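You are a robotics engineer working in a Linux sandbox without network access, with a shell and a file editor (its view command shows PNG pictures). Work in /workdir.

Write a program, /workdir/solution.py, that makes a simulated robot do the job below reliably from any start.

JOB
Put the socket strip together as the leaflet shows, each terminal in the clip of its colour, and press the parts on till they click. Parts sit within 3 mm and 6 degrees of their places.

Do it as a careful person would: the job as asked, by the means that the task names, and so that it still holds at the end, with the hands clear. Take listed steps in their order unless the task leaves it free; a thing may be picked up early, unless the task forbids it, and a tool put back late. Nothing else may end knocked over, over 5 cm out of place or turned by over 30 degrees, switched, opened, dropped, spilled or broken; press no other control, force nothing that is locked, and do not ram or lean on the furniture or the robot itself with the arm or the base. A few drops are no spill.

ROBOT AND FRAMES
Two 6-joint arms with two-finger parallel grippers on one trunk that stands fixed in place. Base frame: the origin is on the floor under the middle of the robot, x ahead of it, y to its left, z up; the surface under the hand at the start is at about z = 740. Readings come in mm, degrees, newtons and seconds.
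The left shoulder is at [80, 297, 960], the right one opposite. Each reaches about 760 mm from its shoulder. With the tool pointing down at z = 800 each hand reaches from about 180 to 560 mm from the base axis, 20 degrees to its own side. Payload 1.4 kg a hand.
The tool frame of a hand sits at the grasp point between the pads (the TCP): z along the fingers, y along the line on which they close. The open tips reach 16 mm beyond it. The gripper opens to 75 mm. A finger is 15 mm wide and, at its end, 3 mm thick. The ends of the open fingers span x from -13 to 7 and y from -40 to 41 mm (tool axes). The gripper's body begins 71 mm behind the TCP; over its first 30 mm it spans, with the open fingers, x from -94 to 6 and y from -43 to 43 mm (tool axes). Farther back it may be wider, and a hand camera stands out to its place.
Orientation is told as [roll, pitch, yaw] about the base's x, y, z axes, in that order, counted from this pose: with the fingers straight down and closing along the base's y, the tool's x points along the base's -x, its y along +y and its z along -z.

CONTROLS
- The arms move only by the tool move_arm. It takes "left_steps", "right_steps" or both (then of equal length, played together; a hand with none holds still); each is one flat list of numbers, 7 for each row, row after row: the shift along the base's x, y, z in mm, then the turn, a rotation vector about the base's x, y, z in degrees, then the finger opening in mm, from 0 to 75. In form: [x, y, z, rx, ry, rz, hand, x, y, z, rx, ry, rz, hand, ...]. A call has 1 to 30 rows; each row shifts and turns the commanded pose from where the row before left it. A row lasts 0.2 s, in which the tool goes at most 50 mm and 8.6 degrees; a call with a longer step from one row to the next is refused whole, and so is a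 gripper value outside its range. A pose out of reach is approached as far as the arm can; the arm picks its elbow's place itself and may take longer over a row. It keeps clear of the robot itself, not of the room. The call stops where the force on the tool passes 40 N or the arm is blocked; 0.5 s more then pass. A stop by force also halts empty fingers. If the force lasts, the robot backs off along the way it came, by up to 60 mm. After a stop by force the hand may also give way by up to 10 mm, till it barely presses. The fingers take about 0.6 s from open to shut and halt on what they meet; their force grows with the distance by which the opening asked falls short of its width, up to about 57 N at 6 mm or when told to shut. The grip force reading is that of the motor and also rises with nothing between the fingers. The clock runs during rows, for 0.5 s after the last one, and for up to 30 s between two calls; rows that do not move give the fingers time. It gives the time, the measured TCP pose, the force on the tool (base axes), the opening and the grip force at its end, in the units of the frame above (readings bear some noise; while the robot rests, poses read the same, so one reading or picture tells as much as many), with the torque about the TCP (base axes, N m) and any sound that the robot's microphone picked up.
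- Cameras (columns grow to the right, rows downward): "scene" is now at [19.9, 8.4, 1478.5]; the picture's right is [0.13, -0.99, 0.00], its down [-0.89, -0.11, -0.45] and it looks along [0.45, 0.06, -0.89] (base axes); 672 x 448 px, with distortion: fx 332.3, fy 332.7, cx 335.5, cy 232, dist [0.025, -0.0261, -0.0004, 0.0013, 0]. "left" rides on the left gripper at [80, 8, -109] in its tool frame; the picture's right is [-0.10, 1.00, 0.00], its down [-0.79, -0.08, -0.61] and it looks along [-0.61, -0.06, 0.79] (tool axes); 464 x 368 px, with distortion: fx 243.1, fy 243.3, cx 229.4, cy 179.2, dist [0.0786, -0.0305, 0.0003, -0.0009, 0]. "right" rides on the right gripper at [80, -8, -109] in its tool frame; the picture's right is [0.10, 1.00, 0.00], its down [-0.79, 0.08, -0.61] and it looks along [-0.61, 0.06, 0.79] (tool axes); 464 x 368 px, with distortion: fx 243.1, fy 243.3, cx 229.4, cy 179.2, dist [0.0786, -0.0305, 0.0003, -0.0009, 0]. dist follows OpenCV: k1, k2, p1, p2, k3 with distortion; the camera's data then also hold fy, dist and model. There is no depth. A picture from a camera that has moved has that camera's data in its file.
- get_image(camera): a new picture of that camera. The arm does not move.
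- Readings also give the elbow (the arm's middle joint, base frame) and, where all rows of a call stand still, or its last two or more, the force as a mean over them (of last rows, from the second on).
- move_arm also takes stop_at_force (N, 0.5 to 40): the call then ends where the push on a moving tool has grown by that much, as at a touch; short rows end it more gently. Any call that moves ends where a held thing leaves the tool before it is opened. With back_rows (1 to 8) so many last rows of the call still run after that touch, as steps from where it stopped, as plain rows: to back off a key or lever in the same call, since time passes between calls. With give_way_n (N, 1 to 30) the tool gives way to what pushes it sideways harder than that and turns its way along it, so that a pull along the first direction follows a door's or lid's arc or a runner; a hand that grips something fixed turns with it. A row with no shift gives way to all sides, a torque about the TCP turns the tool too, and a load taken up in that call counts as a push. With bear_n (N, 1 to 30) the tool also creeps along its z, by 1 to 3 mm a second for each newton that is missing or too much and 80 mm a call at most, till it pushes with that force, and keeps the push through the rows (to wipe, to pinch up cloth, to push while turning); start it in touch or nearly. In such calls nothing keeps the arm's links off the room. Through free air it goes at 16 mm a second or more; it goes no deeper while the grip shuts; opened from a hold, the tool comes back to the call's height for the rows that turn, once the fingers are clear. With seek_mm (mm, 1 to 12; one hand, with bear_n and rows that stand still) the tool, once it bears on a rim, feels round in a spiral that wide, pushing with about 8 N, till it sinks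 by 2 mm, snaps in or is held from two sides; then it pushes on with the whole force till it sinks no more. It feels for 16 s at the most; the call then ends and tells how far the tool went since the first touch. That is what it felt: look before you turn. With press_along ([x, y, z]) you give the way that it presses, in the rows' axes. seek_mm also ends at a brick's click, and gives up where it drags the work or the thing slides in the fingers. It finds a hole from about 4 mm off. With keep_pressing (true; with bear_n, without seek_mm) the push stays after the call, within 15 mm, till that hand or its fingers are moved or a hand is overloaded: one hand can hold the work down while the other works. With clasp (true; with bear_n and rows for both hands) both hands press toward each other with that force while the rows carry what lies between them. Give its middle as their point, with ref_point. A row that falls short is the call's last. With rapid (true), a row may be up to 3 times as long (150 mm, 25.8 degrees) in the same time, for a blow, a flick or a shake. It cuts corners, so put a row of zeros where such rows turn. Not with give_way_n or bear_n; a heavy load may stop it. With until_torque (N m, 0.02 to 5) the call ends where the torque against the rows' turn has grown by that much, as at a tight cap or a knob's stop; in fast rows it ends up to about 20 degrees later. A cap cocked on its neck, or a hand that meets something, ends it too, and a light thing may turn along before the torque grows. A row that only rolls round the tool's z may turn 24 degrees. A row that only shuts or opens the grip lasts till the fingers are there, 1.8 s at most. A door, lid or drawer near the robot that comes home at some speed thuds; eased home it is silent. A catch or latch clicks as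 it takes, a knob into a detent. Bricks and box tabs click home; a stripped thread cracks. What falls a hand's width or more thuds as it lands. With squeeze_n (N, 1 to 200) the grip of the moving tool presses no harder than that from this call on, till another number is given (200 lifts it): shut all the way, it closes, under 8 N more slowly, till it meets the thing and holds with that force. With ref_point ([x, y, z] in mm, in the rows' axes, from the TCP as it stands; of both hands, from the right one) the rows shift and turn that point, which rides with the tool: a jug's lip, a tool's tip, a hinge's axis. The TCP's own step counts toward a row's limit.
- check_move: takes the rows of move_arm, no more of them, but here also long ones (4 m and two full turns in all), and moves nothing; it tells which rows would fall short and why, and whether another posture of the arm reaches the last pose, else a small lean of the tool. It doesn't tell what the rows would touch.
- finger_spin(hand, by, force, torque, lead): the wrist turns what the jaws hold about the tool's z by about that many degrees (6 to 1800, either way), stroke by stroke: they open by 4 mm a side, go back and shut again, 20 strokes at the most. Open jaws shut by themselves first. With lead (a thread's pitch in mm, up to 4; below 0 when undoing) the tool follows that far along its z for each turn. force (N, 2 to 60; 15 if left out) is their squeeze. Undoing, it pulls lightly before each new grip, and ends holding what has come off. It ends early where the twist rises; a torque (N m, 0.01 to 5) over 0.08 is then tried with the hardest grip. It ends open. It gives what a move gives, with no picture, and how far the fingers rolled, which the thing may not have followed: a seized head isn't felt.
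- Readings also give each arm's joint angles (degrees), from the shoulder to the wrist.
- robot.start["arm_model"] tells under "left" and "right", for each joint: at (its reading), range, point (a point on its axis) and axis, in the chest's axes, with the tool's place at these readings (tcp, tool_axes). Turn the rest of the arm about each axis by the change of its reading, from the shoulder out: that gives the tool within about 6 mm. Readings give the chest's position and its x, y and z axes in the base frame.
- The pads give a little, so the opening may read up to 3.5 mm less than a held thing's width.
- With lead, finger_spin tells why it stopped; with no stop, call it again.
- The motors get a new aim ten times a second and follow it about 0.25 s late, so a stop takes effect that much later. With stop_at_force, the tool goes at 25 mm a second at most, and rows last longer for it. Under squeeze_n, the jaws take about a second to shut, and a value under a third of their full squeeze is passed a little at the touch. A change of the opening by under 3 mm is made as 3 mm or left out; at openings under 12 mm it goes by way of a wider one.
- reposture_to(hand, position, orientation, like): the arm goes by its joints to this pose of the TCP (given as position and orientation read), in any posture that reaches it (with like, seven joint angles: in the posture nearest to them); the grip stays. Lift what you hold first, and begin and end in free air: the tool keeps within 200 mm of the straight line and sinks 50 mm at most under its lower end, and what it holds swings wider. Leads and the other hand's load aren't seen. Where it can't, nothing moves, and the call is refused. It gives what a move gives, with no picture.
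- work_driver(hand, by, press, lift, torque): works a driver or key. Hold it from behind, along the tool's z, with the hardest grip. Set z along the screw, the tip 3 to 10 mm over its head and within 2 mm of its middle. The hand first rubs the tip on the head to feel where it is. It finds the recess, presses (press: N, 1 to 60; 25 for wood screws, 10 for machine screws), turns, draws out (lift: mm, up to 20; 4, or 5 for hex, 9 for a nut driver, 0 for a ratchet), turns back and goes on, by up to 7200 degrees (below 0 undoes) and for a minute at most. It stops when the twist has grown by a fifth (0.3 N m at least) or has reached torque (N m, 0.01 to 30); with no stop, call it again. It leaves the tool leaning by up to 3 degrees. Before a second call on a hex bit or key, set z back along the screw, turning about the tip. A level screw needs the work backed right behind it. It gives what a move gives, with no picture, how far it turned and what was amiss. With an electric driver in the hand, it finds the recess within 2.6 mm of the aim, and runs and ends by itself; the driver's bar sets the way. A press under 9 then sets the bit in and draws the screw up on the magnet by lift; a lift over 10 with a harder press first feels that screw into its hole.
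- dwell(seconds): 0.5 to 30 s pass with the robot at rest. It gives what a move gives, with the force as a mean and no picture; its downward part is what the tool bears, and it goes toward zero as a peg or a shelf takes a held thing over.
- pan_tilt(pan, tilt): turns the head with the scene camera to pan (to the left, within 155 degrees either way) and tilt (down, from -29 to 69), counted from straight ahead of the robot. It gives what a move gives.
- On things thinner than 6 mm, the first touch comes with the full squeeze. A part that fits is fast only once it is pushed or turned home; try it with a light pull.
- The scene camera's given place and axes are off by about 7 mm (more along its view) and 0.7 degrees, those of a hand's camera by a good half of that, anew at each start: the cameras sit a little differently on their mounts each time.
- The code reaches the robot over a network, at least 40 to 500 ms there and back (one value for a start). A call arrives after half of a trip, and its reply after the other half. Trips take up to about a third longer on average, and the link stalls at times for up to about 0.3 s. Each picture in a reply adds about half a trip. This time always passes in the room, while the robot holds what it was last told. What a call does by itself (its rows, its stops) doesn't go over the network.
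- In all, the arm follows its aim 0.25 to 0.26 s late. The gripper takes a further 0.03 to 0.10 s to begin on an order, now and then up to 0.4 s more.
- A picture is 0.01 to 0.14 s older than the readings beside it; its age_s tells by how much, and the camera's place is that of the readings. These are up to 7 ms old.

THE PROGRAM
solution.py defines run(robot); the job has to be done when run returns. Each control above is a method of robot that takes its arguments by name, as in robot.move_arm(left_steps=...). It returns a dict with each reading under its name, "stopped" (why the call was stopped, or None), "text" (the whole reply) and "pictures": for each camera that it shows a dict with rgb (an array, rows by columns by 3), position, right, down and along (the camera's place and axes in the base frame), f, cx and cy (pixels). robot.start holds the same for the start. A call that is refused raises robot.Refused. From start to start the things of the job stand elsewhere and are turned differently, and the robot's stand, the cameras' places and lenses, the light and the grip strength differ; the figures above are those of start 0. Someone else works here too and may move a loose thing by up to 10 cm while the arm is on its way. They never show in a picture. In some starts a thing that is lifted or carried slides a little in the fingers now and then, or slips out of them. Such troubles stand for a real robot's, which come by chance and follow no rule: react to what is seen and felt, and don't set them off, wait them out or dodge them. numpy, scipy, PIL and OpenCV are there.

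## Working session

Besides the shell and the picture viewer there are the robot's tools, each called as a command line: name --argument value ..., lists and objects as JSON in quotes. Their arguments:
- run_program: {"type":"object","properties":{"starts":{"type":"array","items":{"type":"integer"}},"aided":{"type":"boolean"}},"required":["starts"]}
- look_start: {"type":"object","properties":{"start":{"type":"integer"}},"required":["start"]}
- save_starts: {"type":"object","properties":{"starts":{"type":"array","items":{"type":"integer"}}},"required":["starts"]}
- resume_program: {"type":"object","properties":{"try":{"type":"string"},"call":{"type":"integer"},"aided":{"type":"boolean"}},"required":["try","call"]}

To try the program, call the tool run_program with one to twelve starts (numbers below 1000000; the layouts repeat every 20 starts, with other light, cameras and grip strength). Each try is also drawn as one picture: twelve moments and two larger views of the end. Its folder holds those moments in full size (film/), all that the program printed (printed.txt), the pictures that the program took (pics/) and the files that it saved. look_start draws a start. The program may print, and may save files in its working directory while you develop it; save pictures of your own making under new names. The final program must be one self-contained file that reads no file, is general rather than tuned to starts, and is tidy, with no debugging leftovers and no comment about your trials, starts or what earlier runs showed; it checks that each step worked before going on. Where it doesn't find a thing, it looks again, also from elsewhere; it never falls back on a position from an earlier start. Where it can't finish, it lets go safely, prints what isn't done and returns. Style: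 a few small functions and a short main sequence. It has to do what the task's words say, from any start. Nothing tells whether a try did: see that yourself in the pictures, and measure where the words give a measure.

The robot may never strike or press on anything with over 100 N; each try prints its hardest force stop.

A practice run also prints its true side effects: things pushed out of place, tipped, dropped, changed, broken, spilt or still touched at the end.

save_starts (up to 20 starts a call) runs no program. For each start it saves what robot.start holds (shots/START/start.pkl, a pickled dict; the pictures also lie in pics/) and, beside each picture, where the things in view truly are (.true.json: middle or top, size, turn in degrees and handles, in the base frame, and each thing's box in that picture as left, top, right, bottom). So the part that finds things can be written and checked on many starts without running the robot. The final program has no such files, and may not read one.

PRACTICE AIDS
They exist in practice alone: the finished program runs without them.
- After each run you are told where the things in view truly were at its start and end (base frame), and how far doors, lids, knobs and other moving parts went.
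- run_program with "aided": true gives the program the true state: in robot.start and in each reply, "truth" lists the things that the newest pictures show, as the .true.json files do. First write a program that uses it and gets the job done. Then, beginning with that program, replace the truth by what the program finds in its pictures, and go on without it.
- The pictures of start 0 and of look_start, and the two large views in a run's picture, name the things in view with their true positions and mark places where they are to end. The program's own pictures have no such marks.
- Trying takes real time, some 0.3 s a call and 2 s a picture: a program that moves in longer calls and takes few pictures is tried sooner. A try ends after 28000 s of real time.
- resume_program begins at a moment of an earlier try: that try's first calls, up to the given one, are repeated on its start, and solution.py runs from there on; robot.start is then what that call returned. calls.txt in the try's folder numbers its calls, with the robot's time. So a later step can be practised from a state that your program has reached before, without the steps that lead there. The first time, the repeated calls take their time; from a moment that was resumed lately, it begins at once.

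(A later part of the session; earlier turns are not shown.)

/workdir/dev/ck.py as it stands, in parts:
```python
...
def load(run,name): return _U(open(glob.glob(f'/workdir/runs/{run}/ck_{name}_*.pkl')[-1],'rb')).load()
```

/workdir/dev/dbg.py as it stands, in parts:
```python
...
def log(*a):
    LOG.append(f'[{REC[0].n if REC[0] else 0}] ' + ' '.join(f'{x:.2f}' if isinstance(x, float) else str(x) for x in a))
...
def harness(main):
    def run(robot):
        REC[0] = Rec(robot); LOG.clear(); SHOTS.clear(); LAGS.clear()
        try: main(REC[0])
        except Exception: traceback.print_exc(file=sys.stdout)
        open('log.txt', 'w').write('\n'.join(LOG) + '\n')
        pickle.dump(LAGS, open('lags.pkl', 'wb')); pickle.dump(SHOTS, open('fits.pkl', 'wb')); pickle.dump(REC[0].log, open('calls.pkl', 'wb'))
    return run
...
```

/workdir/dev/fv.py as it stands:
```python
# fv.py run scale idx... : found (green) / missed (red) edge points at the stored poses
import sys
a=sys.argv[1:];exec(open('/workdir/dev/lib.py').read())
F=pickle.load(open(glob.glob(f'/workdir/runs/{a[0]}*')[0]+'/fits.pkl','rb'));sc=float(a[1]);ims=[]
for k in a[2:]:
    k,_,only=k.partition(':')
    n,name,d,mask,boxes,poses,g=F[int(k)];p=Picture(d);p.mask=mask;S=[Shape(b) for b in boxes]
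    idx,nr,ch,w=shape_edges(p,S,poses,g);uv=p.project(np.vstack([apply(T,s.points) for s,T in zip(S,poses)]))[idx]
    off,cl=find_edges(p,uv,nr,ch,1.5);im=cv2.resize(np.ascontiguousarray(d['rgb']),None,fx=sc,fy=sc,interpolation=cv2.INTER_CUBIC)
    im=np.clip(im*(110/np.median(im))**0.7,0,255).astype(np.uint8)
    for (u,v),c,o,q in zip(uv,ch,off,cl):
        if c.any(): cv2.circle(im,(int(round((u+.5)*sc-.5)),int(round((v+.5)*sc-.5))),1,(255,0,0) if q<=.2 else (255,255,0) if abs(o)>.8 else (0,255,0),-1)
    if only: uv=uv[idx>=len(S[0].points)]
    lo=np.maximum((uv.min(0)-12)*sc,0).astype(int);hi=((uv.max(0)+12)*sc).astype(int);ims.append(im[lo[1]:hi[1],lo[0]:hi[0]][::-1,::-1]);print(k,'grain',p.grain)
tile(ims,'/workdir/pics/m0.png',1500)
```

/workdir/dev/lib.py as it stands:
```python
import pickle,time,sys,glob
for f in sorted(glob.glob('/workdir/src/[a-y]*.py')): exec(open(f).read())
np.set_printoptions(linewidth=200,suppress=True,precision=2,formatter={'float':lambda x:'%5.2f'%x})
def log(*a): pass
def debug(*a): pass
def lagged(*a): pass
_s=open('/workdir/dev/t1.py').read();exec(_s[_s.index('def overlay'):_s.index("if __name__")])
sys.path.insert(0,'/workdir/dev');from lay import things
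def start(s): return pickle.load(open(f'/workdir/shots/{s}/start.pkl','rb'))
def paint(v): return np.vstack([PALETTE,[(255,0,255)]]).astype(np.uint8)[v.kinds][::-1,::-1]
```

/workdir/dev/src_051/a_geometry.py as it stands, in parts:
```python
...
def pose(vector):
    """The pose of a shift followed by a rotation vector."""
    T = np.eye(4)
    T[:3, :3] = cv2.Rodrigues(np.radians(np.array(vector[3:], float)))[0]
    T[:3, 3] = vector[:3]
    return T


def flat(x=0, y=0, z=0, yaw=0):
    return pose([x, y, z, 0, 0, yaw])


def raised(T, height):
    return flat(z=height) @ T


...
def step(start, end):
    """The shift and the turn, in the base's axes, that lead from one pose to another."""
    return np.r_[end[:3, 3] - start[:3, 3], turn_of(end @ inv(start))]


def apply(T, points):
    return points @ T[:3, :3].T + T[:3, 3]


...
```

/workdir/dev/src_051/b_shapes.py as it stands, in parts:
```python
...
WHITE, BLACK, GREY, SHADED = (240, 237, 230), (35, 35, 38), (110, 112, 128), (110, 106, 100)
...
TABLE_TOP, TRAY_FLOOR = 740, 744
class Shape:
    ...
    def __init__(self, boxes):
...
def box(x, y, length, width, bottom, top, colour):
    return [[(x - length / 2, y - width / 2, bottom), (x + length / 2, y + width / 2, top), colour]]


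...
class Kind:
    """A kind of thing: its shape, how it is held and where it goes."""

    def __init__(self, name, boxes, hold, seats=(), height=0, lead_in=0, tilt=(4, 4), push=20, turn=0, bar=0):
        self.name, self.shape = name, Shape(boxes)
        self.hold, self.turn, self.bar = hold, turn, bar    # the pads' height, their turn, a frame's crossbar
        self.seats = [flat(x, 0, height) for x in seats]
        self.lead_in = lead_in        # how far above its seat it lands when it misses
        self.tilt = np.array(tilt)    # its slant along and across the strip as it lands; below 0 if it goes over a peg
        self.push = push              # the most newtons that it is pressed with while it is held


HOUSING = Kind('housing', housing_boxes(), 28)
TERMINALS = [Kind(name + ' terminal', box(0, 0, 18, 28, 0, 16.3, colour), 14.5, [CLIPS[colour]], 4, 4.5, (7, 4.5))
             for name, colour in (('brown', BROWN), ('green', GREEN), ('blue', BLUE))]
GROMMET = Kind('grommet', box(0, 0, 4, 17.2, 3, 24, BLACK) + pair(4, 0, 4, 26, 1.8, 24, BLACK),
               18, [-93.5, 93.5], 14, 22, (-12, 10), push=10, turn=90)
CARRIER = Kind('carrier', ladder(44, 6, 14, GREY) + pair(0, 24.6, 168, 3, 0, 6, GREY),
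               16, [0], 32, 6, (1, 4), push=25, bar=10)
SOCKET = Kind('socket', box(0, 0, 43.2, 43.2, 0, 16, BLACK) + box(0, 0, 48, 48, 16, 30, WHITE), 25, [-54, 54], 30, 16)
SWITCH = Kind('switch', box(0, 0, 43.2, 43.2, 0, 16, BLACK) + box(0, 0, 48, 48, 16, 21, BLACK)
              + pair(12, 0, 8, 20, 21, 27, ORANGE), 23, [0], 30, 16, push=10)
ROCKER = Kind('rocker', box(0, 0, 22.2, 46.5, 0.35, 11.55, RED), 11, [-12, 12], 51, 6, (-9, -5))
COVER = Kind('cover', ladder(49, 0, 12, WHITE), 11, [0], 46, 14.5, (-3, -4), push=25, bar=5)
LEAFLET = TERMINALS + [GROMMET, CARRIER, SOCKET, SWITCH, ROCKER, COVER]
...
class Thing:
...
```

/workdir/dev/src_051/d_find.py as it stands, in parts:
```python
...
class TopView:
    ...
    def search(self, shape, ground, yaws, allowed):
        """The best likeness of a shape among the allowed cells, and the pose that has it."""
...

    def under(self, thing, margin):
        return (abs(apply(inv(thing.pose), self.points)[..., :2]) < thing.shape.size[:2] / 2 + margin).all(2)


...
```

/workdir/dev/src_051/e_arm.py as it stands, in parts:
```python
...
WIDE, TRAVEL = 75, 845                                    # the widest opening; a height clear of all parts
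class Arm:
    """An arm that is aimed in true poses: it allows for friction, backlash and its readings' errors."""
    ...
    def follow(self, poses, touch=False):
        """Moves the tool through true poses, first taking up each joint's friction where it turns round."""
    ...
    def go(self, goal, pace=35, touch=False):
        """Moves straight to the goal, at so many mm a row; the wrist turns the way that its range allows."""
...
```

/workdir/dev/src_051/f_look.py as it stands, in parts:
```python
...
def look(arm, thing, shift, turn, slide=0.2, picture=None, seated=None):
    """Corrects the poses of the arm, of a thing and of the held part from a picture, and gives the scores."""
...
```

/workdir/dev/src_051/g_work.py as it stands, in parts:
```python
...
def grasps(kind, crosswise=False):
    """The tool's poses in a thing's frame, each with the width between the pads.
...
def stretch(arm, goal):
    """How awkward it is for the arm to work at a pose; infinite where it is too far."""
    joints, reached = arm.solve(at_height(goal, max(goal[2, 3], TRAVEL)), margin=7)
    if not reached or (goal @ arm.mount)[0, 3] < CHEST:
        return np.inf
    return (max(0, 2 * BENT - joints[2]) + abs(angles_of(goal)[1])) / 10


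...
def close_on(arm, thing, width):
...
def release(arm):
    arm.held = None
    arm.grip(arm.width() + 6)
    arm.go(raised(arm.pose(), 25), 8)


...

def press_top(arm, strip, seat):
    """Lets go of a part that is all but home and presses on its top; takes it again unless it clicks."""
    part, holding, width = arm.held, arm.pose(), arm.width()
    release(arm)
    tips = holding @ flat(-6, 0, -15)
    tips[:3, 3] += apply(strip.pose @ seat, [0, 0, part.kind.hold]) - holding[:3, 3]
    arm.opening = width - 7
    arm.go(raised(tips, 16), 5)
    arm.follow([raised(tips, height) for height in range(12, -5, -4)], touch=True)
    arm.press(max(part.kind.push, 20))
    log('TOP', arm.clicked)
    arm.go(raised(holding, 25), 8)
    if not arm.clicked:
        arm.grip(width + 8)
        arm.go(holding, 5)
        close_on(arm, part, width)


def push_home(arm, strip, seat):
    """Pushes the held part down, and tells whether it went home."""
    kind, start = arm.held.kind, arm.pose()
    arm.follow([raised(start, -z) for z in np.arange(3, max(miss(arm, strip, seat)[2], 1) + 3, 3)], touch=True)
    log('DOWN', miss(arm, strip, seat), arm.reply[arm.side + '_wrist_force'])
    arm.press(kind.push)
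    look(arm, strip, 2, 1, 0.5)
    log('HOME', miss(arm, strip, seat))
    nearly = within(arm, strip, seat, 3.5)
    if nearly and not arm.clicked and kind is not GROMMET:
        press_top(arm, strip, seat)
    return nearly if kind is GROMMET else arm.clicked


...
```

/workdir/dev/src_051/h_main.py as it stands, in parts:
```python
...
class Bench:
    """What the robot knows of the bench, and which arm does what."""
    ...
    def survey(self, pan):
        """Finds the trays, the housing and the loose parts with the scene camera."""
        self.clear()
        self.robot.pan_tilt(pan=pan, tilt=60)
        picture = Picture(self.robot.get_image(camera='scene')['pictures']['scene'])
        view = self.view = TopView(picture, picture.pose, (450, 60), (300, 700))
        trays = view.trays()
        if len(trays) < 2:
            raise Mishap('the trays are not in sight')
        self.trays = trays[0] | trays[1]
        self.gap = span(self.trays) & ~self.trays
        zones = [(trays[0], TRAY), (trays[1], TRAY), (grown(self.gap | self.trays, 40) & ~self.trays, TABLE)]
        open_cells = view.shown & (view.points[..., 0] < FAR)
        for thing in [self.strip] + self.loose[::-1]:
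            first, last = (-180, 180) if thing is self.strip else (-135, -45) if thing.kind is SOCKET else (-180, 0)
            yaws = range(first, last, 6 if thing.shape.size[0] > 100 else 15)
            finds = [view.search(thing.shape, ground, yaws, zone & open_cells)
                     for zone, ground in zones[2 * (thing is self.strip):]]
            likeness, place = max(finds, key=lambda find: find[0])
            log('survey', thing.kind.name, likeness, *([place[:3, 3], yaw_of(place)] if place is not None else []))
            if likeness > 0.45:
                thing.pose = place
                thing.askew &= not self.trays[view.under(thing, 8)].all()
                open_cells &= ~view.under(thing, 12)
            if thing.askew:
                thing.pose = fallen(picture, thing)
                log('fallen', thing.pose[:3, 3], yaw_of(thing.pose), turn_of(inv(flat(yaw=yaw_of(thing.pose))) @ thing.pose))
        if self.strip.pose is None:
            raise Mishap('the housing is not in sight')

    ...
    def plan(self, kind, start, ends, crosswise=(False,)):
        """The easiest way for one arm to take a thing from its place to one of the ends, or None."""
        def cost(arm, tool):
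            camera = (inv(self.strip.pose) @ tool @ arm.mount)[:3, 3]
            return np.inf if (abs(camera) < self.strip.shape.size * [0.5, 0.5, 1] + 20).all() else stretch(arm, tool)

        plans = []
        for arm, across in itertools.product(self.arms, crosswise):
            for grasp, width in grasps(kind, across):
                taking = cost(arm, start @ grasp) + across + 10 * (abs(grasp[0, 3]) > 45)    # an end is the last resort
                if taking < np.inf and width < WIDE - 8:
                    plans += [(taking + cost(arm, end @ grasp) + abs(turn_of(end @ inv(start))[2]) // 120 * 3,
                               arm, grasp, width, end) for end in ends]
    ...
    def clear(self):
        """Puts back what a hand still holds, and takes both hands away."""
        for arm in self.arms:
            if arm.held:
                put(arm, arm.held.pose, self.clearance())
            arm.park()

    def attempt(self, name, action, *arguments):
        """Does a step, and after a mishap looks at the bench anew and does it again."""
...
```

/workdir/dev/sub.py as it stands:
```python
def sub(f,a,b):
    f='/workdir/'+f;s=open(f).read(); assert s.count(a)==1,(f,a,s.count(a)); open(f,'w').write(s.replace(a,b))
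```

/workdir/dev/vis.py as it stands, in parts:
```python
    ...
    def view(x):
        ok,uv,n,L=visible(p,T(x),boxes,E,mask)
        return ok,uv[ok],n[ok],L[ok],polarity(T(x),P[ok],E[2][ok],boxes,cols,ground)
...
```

View /workdir/runs/051_start524/film.png

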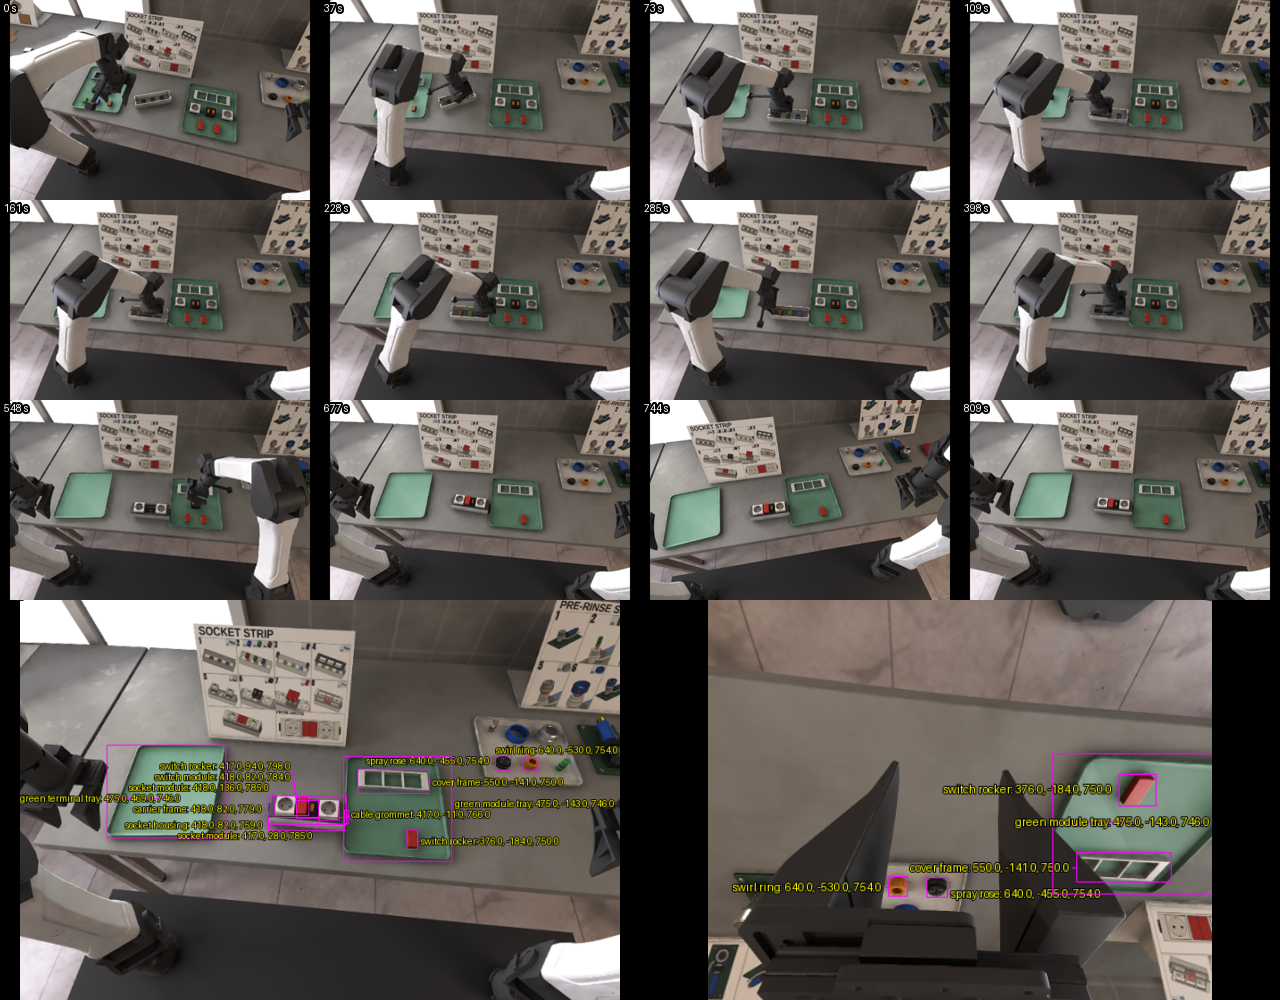

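```bash
cd /workdir && python - <<'E'
import pickle,numpy as np
C=pickle.load(open('runs/051_start524/calls.pkl','rb'))
for n,name,kw,o in C:
    if 346<=n<=385:
        tr=[(t['name'][:10],t['centre'],t['yaw'],t['tilt']) for t in o.get('truth',[]) if ('rocker' in t['name'] and t['centre'][2]>760) or 'switch module' in t['name']]
        r=np.array(kw.get('right_steps',[0]*7)).reshape(-1,7)
        print(n,name[:4],o.get('right_position'),o.get('right_orientation'),o.get('right_wrist_force'),o.get('right_gripper_width'),r[:,:3].sum(0).round(1),r[-1,6],o.get('heard'),tr if name=='get_image' else '')
E
sed -n 350,385p runs/051_start524/log.txt | cut -c1-250; grep -h "TOP\|grasp missed" runs/04[6-9]*/log.txt runs/051*/log.txt | awk '{print $2,$3,$4,$5,$6}' | sort | uniq -c
```

```text
346 move [372.1, -89.4, 767.1] [0.5, -24.3, 88.0] [0.7, -0.9, 2.5] 61.8 [ -2.1   0.8 -24.7] 61.5 None 
347 get_ None None None None [0 0 0] 0 None [('switch mod', [392.0, 95.0, 784.0], -89.0, 0)]
348 move [371.7, -89.1, 767.0] [0.6, -24.3, 88.1] [0.3, 0.1, 2.7] 46.1 [0. 0. 0.] 0.0 None 
349 move [371.7, -88.5, 846.0] [0.7, -24.2, 88.1] [-1.5, -0.2, -2.7] 46.1 [ 9.4  5.5 97.8] 0.0 None 
350 move [381.6, 111.3, 844.0] [2.0, -23.9, 88.2] [-6.1, -7.1, -1.3] 46.1 [  7.1 195.2 -20. ] 0.0 None 
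351 get_ None None None None [0 0 0] 0 None [('switch mod', [392.0, 95.0, 784.0], -89.0, 0), ('switch roc', [387.0, 106.0, 825.0], -89.0, 1)]
352 move [378.8, 118.6, 835.2] [-2.9, -15.9, 89.5] [-5.3, -7.4, -0.9] 46.1 [-3.3  7.3 -8.9] 0.0 None 
353 get_ None None None None [0 0 0] 0 None [('switch mod', [392.0, 95.0, 784.0], -89.0, 0), ('switch roc', [386.0, 111.0, 818.0], -90.0, 10)]
354 move [385.4, 123.0, 825.2] [-4.5, -12.4, 88.8] [-2.0, -4.6, 0.0] 46.1 [  3.4   5.8 -11.6] 0.0 None 
355 move [380.7, 118.4, 818.8] [-3.7, -10.9, 88.8] [-1.6, -3.1, 3.4] 46.1 [ -5.3  -6.  -14.9] 0.0 None 
356 move [383.5, 115.8, 820.4] [-3.6, -11.6, 89.1] [4.0, 6.6, 1.3] 46.1 [ 8.  -5.  24.9] 0.0 None 
357 move [390.7, 115.6, 818.8] [-4.0, -11.6, 89.0] [-1.7, -0.8, 2.6] 46.1 [ 11.6  -1.6 -18.9] 0.0 None 
358 move [392.2, 112.1, 819.0] [1.8, -19.8, 87.9] [5.7, 6.7, 1.9] 46.1 [-0.1  0.3 20.4] 0.0 None 
359 move [389.4, 113.8, 818.9] [1.5, -20.0, 87.7] [6.0, 6.2, 1.5] 46.1 [-8.2  4.8 -3.8] 0.0 None 
360 get_ None None None None [0 0 0] 0 None [('switch mod', [395.0, 94.0, 784.0], -90.0, 0), ('switch roc', [395.0, 107.0, 799.0], -90.0, 5)]
361 move [389.3, 113.8, 816.2] [1.4, -19.9, 87.8] [4.0, 4.0, 6.1] 46.1 [ -3.7  -4.5 -25.6] 0.0 None 
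362 move [388.5, 113.0, 813.8] [1.7, -19.7, 87.7] [1.6, 0.4, 13.6] 46.1 [-18.  -24.2 -35.7] 0.0 None 
363 move [387.7, 113.1, 811.9] [1.9, -19.7, 87.7] [-0.4, -2.0, 17.5] 46.1 [ -9.4 -11.2 -20.1] 0.0 None 
364 move [386.4, 112.0, 809.3] [2.2, -19.4, 87.7] [1.8, 1.6, 23.4] 46.1 [ -9.9 -11.1 -18.9] 0.0 None 
365 move [386.4, 112.0, 809.3] [2.2, -19.4, 87.7] [2.0, 1.6, 23.3] 46.1 [0. 0. 0.] 0.0 None 
366 move [388.7, 113.6, 817.2] [1.6, -20.2, 87.8] [-0.5, -2.6, 2.6] 46.1 [38.7 47.3 86.7] 0.0 None 
367 get_ None None None None [0 0 0] 0 None [('switch mod', [395.0, 95.0, 784.0], -90.0, 0), ('switch roc', [395.0, 107.0, 798.0], -90.0, 5)]
368 move [388.8, 113.5, 817.2] [1.6, -20.2, 87.8] [-1.3, -2.2, 0.4] 52.1 [0. 0. 0.] 52.1 None 
369 move [386.4, 110.8, 838.2] [2.1, -19.4, 87.6] [-0.6, -0.4, -2.7] 52.1 [ 3.2  3.9 48.5] 52.1 None 
370 move [388.8, 117.8, 839.9] [1.4, -20.3, 88.1] [-6.1, -8.0, -0.5] 39.1 [ -2.1   4.4 -27.3] 39.1 None 
371 move [385.1, 113.7, 824.3] [2.1, -19.5, 87.1] [3.8, 2.0, 7.4] 38.9 [ -4.2  -5.  -26.3] 39.1 None 
372 move [384.6, 113.0, 821.5] [2.3, -19.2, 87.0] [-1.7, -1.2, 12.9] 39.0 [-17.2 -25.  -33.2] 39.1 None 
373 move [384.2, 112.9, 820.1] [2.3, -19.0, 87.1] [0.5, 2.8, 18.2] 39.0 [-10.3 -12.7 -20.4] 39.1 None 
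374 move [383.3, 111.3, 816.8] [2.4, -18.5, 87.1] [0.9, 1.5, 22.7] 38.9 [ -9.1 -10.7 -18.4] 39.1 None 
375 move [383.4, 111.3, 816.8] [2.4, -18.5, 87.1] [0.4, 2.3, 22.2] 38.9 [0. 0. 0.] 39.1 None 
376 move [384.9, 113.1, 825.2] [1.6, -19.1, 87.3] [-5.3, -6.0, -0.5] 39.1 [37.  44.8 85.5] 39.1 None 
377 move [387.3, 112.6, 841.9] [1.7, -19.5, 87.9] [-0.4, 0.0, -1.4] 39.1 [ 9.4  2.3 41.1] 39.1 None 
378 move [387.2, 112.9, 842.3] [1.8, -19.7, 88.0] [-1.0, 0.1, -3.1] 54.1 [0. 0. 0.] 54.1 None 
379 move [385.6, 110.8, 823.7] [2.1, -19.7, 87.5] [3.3, 5.5, 7.6] 54.0 [ -4.2  -5.5 -55.9] 54.1 None 
380 move [392.3, 115.8, 824.9] [1.2, -21.6, 87.3] [2.4, 3.2, 6.3] 0.0 [0. 0. 0.] 0.0 None 
381 move [389.5, 117.4, 825.1] [2.2, -22.1, 86.9] [0.4, 0.7, 6.7] 54.3 [0. 0. 0.] 54.1 None 
382 move [391.1, 118.0, 849.2] [1.7, -22.4, 87.0] [0.1, 0.3, -1.7] 54.5 [ 8.4  9.8 62.5] 54.1 None 
383 move [247.3, -469.9, 950.1] [1.5, -4.1, -2.1] [-1.7, 3.0, -2.0] 54.5 [-148.1 -590.    83.9] 54.1 None 
384 pan_ [247.3, -469.9, 950.2] [1.5, -4.0, -2.1] [-2.6, 2.3, -1.9] 54.5 [0 0 0] 0 None 
385 get_ None None None None [0 0 0] 0 None [('switch mod', [431.0, 101.0, 784.0], -95.0, 0), ('switch roc', [432.0, 113.0, 798.0], -94.0, 0)]
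[341] === fit rocker right 0 [  0. -20.  90.] [  0.   -20.    89.13]
[343]    fit 147 rocker [-0.12 -0.28 -0.29  0.02 -0.   -0.03 -5.65 -0.11 -0.   -0.   -0.   -0.9 ] score [0.95] [70.]
[343]    fit 148 rocker [ 0.1  -0.08 -0.32  0.01 -0.02 -0.02 -0.61  4.19 -0.   -0.    0.   -0.73] score [0.29] [67.]
[343]    fit 149 rocker [-0.07  0.08  0.1  -0.03  0.02  0.18  0.78 -0.62  0.    0.    0.   16.47] score [0.25] [64.]
[343]    fit 150 rocker [-0.09 -0.29 -0.28  0.02 -0.    0.09 -3.5   0.86 -0.    0.   -0.    8.81] score [0.96] [70.]
[343]    fit 151 rocker [-0.05 -0.29 -0.29  0.03 -0.02 -0.02 -3.46  1.5  -0.   -0.   -0.   -0.83] score [0.95] [70.]
[343]    fit 152 rocker [  0.03  -0.29  -0.3    0.04  -0.04  -0.36  -2.96   3.5   -0.    -0.    -0.   -29.74] score [0.95] [70.]
[343]    fit 153 rocker [ -0.09  -0.09  -0.13   0.01   0.    -0.13  -3.94   3.16  -0.    -0.     0.   -10.13] score [0.22] [75.]
[343]    fit 154 rocker [-0.02 -0.24 -0.39  0.01 -0.02 -0.01 -0.97  0.54 -0.   -0.   -0.    0.41] score [0.96] [70.]
[345]    fit 155 rocker [-0.07 -0.08 -0.02 -0.03 -0.   -0.   -0.36 -0.3  -0.    0.   -0.    0.08] score [0.88] [70.]
[347]    fit 156 rocker [-0.02  0.07 -0.06  0.   -0.02  0.01  0.   -0.23  0.    0.   -0.    0.09] score [0.82] [70.]
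[347] grasp err [-1.54  0.31 -0.44 -0.23  0.19  0.51]
[348] closed 46.10 46.5
[351]    fit 157 housing [ 0.06  0.08  0.37  0.22  0.14 -0.09  0.98  0.59 -0.   -0.    0.   -0.04 -0.35  0.03 -0.21  0.03  0.3  -0.07] score [0.81 0.7 ] [263.  45.]
[353]    fit 158 housing [-0.01  0.04  0.02 -0.02 -0.06  0.03 -0.14  0.14  0.    0.   -0.    0.04  0.02  0.01  0.03  0.    0.13 -0.02] score [0.81 0.45] [234.  45.]
[353]    fit 159 housing [-0.01  0.04  0.01 -0.03 -0.06  0.04 -0.16  0.15  0.    0.   -0.    0.05  1.99  0.02 -2.46  0.03 -5.38 -0.05] score [0.81 0.76] [236.  45.]
[353] WIDER (4, 1.5, 4) [0.81 0.45] [0.81 0.76]
[354] STAGE [-7.58  1.42  7.72 -6.18 -7.13]
[355] STAGE [-2.42 -3.44  1.7  -5.4  -8.62]
[356] STAGE [-1.18 -3.46  2.92 -5.35 -8.14]
[357] STAGE [-2.13  3.63  1.49 -5.63 -7.92]
[358] STAGE [-0.42  2.67 -0.97  0.    0.14]
[359] STAGE [-0.36  2.29 -1.11 -0.21  0.47]
[360]    fit 160 housing [ 0.08  0.08  0.13 -0.18  0.   -0.11 -0.92  1.44  0.   -0.   -0.   -0.9   0.16  0.04  0.14  0.    0.04 -0.01] score [0.8  0.78] [180.  46.]
[360] LAND rocker ('00d1.5', 1, 1, 1.7) [0.29 0.09 3.49 0.22 0.41 0.91] [6.0, 6.2, 1.5]
[361] DOWN [ 0.36 -0.03  0.82  0.3   0.31  0.94] [4.0, 4.0, 6.1]
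[362] BEAR 10 [1.6, 0.4, 13.6] False
[363] BEAR 15 [-0.4, -2.0, 17.5] False
[364] BEAR 20 [1.8, 1.6, 23.4] False
[367]    fit 161 housing [-0.02 -0.08 -0.04 -0.09  0.02 -0.   -0.18 -0.11 -0.   -0.   -0.    0.07 -0.07  0.01 -0.02  0.   -0.13 -0.01] score [0.79 0.8 ] [180.  45.]
[367] HOME [-0.11 -0.03  2.71  0.41  0.78  0.93]
[372] BEAR 10 [-1.7, -1.2, 12.9] False
[373] BEAR 15 [0.5, 2.8, 18.2] False
[374] BEAR 20 [0.9, 1.5, 22.7] False
[376] TOP False
[380] closed 0.00 46.10
      1 MISHAP carrier the grasp missed
      1 MISHAP rocker the grasp missed
      6 MISHAP socket the grasp missed
      5 TOP False   
     38 TOP True   
```

```bash
cd /workdir && python - <<'E'
import glob,re,collections
S=collections.defaultdict(collections.Counter)
for d in sorted(glob.glob('runs/04[0-9]*')+glob.glob('runs/051*')):
    try: L=open(d+'/log.txt').read().splitlines()
    except: continue
    kind=None;top=False
    for i,l in enumerate(L):
        if '=== fit' in l: kind=l.split()[3].replace('brown','t').replace('green','t').replace('blue','t')
        if 'LAND' in l: top=False
        if 'HOME' in l: top=True
        if 'BEAR' in l and l.endswith('True'): S[kind][('top ' if top else '')+l.split()[2]]+=1
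        if 'TOP False' in l:
            print(d,kind);print('\n'.join('    '+x[:150] for x in L[i-14:i+25] if re.search('LAND|HOME|TOP|closed|MISHAP|SEATED|snap',x)))
for k,v in S.items(): print(k,sorted(v.items()))
E
```

```text
runs/040_start117 switch
    [397] LAND switch ('00d0.5', -1, 1, 1.5) [-0.38 -0.84  3.97 -0.48 -0.51  0.25] [6.0, 7.5, -0.9]
    [402] HOME [-0.9  -0.89 -0.52 -0.65 -0.08 -0.06]
    [411] TOP False
    [415] closed 46.90 46.90
    [425] LAND switch ('01d1', -1, -1, 0.8) [-0.44 -0.65 13.59 -0.02  0.02 -0.16] [-7.5, -6.7, -0.5]
    [430] HOME [ 0.22 -0.11  0.46 -0.    0.21  0.09]
    [436] !! snap None
    [438] TOP True
    [441] SEATED 0.67
runs/049_start403 carrier
    [109] LAND carrier ('00d1.5', 1, 1, 2.8) [ 3.07 -0.36  0.86  0.27 -0.25 -0.12] [4.8, -3.0, -1.3]
    [117] HOME [ 3.43 -0.16 -1.92  0.13  0.15 -0.12]
    [127] TOP False
    [131] closed 0.00 57.90
    [132] MISHAP carrier the grasp missed
runs/049_start410 carrier
    [47] LAND carrier ('00d1.5', 1, 1, 1.7) [ 3.51 -0.08 -1.17 -0.01 -0.19 -0.1 ] [4.1, -2.4, -0.6]
    [55] HOME [ 3.77 -0.19 -1.57  0.01  0.02 -0.04]
    [65] TOP False
    [69] closed 57.80 57.80
    [79] LAND carrier ('00d0.5', 1, 1, 2.6) [ 0.23 -0.17  0.26  0.33 -0.06 -0.09] [5.6, -0.7, -0.1]
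    [84] !! snap None
    [87] HOME [ 0.66  0.16 -1.31  0.67 -0.23 -0.09]
    [91] SEATED 0.70
runs/049_start417 carrier
    [31] LAND carrier ('00d1.5', 1, 1, 2.3) [ 3.63 -0.37 -1.36  0.3  -0.02  0.  ] [6.5, -3.1, 0.0]
    [39] HOME [ 3.73 -0.21 -1.91  0.35  0.35  0.17]
    [49] TOP False
    [53] closed 57.70 58.00
    [63] LAND carrier ('00d0.5', 1, 1, 3.9) [ 2.49 -0.24  0.52  0.59 -0.12  0.06] [6.0, -2.5, 0.4]
    [67] !! snap None
    [70] HOME [ 0.13  0.16 -1.23  0.62  0.48  0.01]
    [74] SEATED 0.85
runs/051_start524 rocker
    [360] LAND rocker ('00d1.5', 1, 1, 1.7) [0.29 0.09 3.49 0.22 0.41 0.91] [6.0, 6.2, 1.5]
    [367] HOME [-0.11 -0.03  2.71  0.41  0.78  0.93]
    [376] TOP False
    [380] closed 0.00 46.10
    [381] MISHAP rocker the grasp missed
    [387] MISHAP rocker the rocker is not where it was
runs/051_start532 switch
    [384] LAND switch ('00d1.5', -1, 1, 1.0) [-0.42  0.33  7.41 -0.15  0.23 -0.11] [6.0, 7.1, -0.4]
    [389] HOME [-0.48 -0.09  2.14  0.28  0.52  0.01]
    [398] TOP False
    [402] closed 46.70 46.70
    [412] LAND switch ('00d0.5', -1, 1, 3.1) [-0.05  0.24  7.9   0.02  0.25  0.65] [6.7, 6.8, -1.7]
    [417] HOME [0.39 0.46 2.72 0.37 0.09 0.42]
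    [423] !! snap None
    [425] TOP True
    [428] SEATED 0.84
t [('10', 7), ('15', 205), ('20', 3), ('top 15', 1)]
carrier [('15', 3), ('20', 53), ('25', 26)]
socket [('15', 108), ('20', 37), ('top 15', 1), ('top 20', 2)]
switch [('top 15', 59), ('top 20', 12)]
rocker [('10', 7), ('15', 124), ('20', 5), ('top 15', 1)]
cover [('10', 2), ('15', 10), ('20', 48), ('25', 8)]
```

```bash
cd /workdir && python dev/fv.py 051_start524 4 157:1 158:1 159:1 160:1 161:1
```

```text
157 grain 2.0000026
158 grain 1.9999993
159 grain 1.9999993
160 grain 2.0000026
161 grain 2.0000017
```

View /workdir/pics/m0.png

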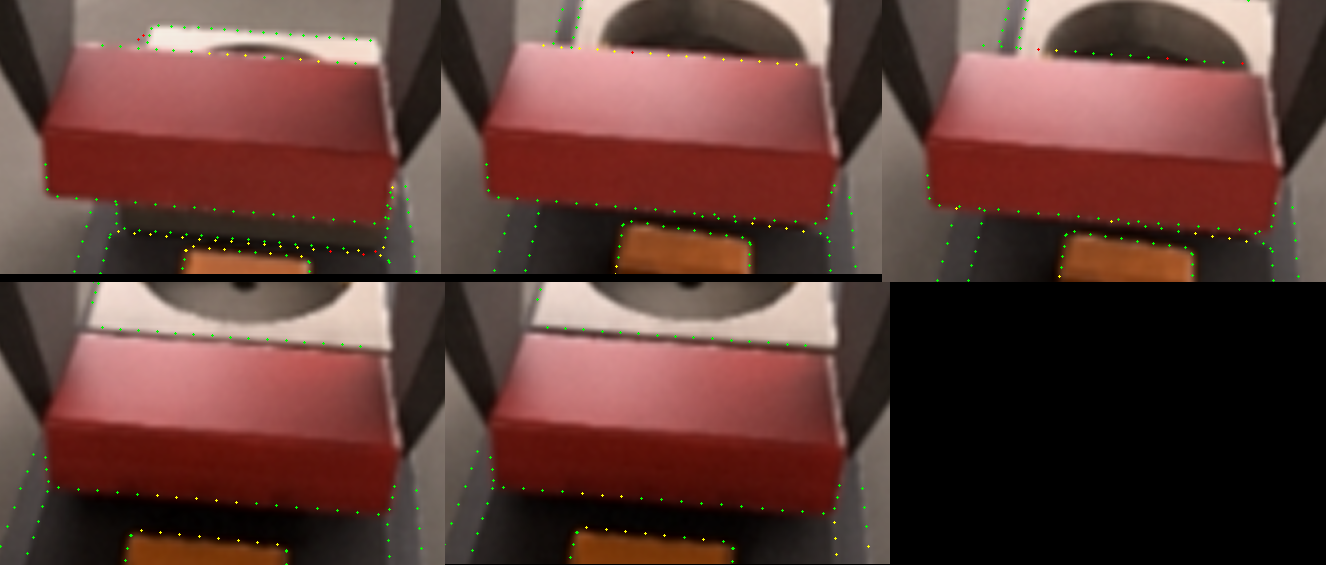

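```bash
cd /workdir && python - <<'E'
exec(open('dev/sub.py').read())
sub('src/b_shapes.py','''    def __init__(self, name, boxes, hold, seats=(), height=0, lead_in=0, tilt=(4, 4), push=20, turn=0, bar=0):
''','''    def __init__(self, name, boxes, hold, seats=(), height=0, lead_in=0, tilt=(4, 4), push=20, span=14, turn=0, bar=0):
''')
sub('src/b_shapes.py','''        self.push = push              # the most newtons that it is pressed with while it is held
''','''        self.push = push              # the most newtons that it is pressed with while it is held
        self.span = span              # the opening with which the fingertips press on its top
''')
sub('src/b_shapes.py',"16, [0], 32, 6, (1, 4), push=25, bar=10)","16, [0], 32, 6, (1, 4), push=25, span=49, bar=10)")
sub('src/b_shapes.py',"""SOCKET = Kind('socket', box(0, 0, 43.2, 43.2, 0, 16, BLACK) + box(0, 0, 48, 48, 16, 30, WHITE), 25, [-54, 54], 30, 16)
""","""SOCKET = Kind('socket', box(0, 0, 43.2, 43.2, 0, 16, BLACK) + box(0, 0, 48, 48, 16, 30, WHITE),
              25, [-54, 54], 30, 16, span=40)
""")
sub('src/b_shapes.py',"23, [0], 30, 16, push=10)","23, [0], 30, 16, push=10, span=32)")
sub('src/b_shapes.py',"(-3, -4), push=25, bar=5)","(-3, -4), push=25, span=51, bar=5)")
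s=open('src/g_work.py').read()
a=s.index('def press_top');b=s.index('def push_home')
s=s[:a]+'''def press_top(arm, strip, seat):
    """Lets go of a part that is all but home and presses on its top; takes it again unless it clicks."""
    part, holding, width = arm.held, inv(strip.pose) @ arm.pose(), arm.width()
    tips = holding @ flat(-6, 0, -15)
    tips[:3, 3] += apply(seat, [0, 0, part.kind.hold]) - holding[:3, 3]
    release(arm)
    arm.opening = part.kind.span
    for force in (max(part.kind.push, 20), 30):
        arm.go(raised(strip.pose @ tips, 16), 5)
        arm.follow([raised(strip.pose @ tips, height) for height in range(12, -5, -4)], touch=True)
        log('TIPS', step(tips, inv(strip.pose) @ arm.pose()))
        arm.press(force)
        log('TOP', arm.clicked)
        arm.go(raised(strip.pose @ holding, 25), 8)
        if arm.clicked:
            return
        look(arm, strip, 4, 2, 0.5, seated=Thing(part.kind, flat(*seat[:3, 3])))
    arm.opening = width + 12
    for height in (14, 0):
        arm.go(raised(strip.pose @ holding, height), 4)
    log('REGRASP', step(holding, inv(strip.pose) @ arm.pose()))
    close_on(arm, part, width)


'''+s[b:]
open('src/g_work.py','w').write(s)
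sub('src/d_find.py','''    def under(self, thing, margin):
        return (abs(apply(inv(thing.pose), self.points)[..., :2]) < thing.shape.size[:2] / 2 + margin).all(2)
''','''    def under(self, thing, margin, height=0):
        """The cells that a thing's outline covers, taken at some height over the table."""
        points = self.points + (self.eye - self.points) * height / (self.eye[2] - TABLE_TOP)
        return (abs(apply(inv(thing.pose), points)[..., :2]) < thing.shape.size[:2] / 2 + margin).all(2)
''')
sub('src/h_main.py',"open_cells &= ~view.under(thing, 12)","open_cells &= ~view.under(thing, 12) & ~view.under(thing, 0, thing.shape.size[2])")
sub('src/h_main.py','''        def cost(arm, tool):
            camera = (inv(self.strip.pose) @ tool @ arm.mount)[:3, 3]
            return np.inf if (abs(camera) < self.strip.shape.size * [0.5, 0.5, 1] + 20).all() else stretch(arm, tool)

        plans = []
        for arm, across in itertools.product(self.arms, crosswise):
            for grasp, width in grasps(kind, across):
                taking = cost(arm, start @ grasp) + across + 10 * (abs(grasp[0, 3]) > 45)    # an end is the last resort
                if taking < np.inf and width < WIDE - 8:
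''','''        def in_strip(place, margin):
            return (abs((inv(self.strip.pose) @ place)[:3, 3]) < self.strip.shape.size * [0.5, 0.5, 1] + margin).all()

        def cost(arm, tool):
            return np.inf if in_strip(tool @ arm.mount, 20) else stretch(arm, tool)

        plans = []
        for arm, across in itertools.product(self.arms, crosswise):
            for grasp, width in grasps(kind, across):
                taking = cost(arm, start @ grasp) + across + 10 * (abs(grasp[0, 3]) > 45)    # an end is the last resort
                cramped = any(in_strip(start @ grasp @ flat(y=side * (width / 2 + 10)), 6) for side in (-1, 1))
                if taking < np.inf and width < WIDE - 8 and (kind is HOUSING or not cramped):
''')
E
cat > dev/x14.py <<'E'
# every part but the grommets is pressed on its top; the first press of some is too weak, so that they are taken again
_press = Arm.press; COUNT = {}
def press(self, limit):
    if self.held: COUNT['n'] = 0; COUNT['kind'] = self.held.kind; return _press(self, 0 if self.held.kind is not SOCKET else 10)
    COUNT['n'] += 1; k = COUNT['kind']
    weak = k.name not in COUNT and k in (TERMINALS[1], SWITCH, ROCKER, COVER)
    if weak and COUNT['n'] == 2: COUNT[k.name] = 1
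    return _press(self, 0 if weak else limit)
Arm.press = press
def run(robot):
    COUNT.clear()
    bench = Bench(robot)
    steps = [('housing', bench.bring_housing)] + [(kind.name, bench.fit, kind, seat) for kind in LEAFLET for seat in kind.seats if kind not in (GROMMET, TERMINALS[0])]
    while steps and bench.attempt(*steps[0]): steps.pop(0)
    bench.clear(); print('left', len(steps))
run = harness(run)
E
dev/build.sh x14.py; python dev/plan2.py 'range(2000,2010)'
```

```text
2000 [16 10] <hous l [416 131]>[337  95]> brl grl bll grl grl cal sol sor swr rol ror cor 4s
2001 [  2 -14] <hous l [429 177]>[337 125]> brl grl bll grl grl cal sol sor swr rol ror cor 4s
2002 [  1 -15] <hous l [465   3]>[352  -2]> brl grl bll grl grl cal sor sor swr ror ror cor 4s
2003 [-3 -1] <hous l [499  48]>[360  20]> brl grl bll grl grl <carr l [581 329]>[435 327]> cal sor sor swr ror ror cor 5s
2004 [2 8] <hous l [461 182]>[360 125]> brl grl bll grl grl <carr l [551 485]>[405 462]> cal sol sor swr rol ror cor 5s
2005 [14  7] <hous l [445   0]>[337  -2]> brl grl bll grl <hous l [379 -46]>[337  -2]> grl cal sor sor swr ror ror cor 4s
2006 [  8 -10] <hous r [483 -61]>[382 -10]> brl grl bll grl <hous r [421 -42]>[382 -10]> grl <carr l [586 228]>[435 245]> cal sor sor swr ror ror <cove r [ 573 -327]>[ 435 -332]> cor 5s
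2007 [ 1 14] <hous l [438  99]>[337  50]> brl grl bll grl grl cal sor sor swr ror ror cor 4s
2008 [ -3 -10] <hous l [458  67]>[360  35]> brl grl bll grl grl cal sor sor swr ror ror cor 4s
2009 [ 13 -21] <hous l [454 104]>[337  80]> brl grl bll grl grl cal sol sor swr rol ror cor 4s
```

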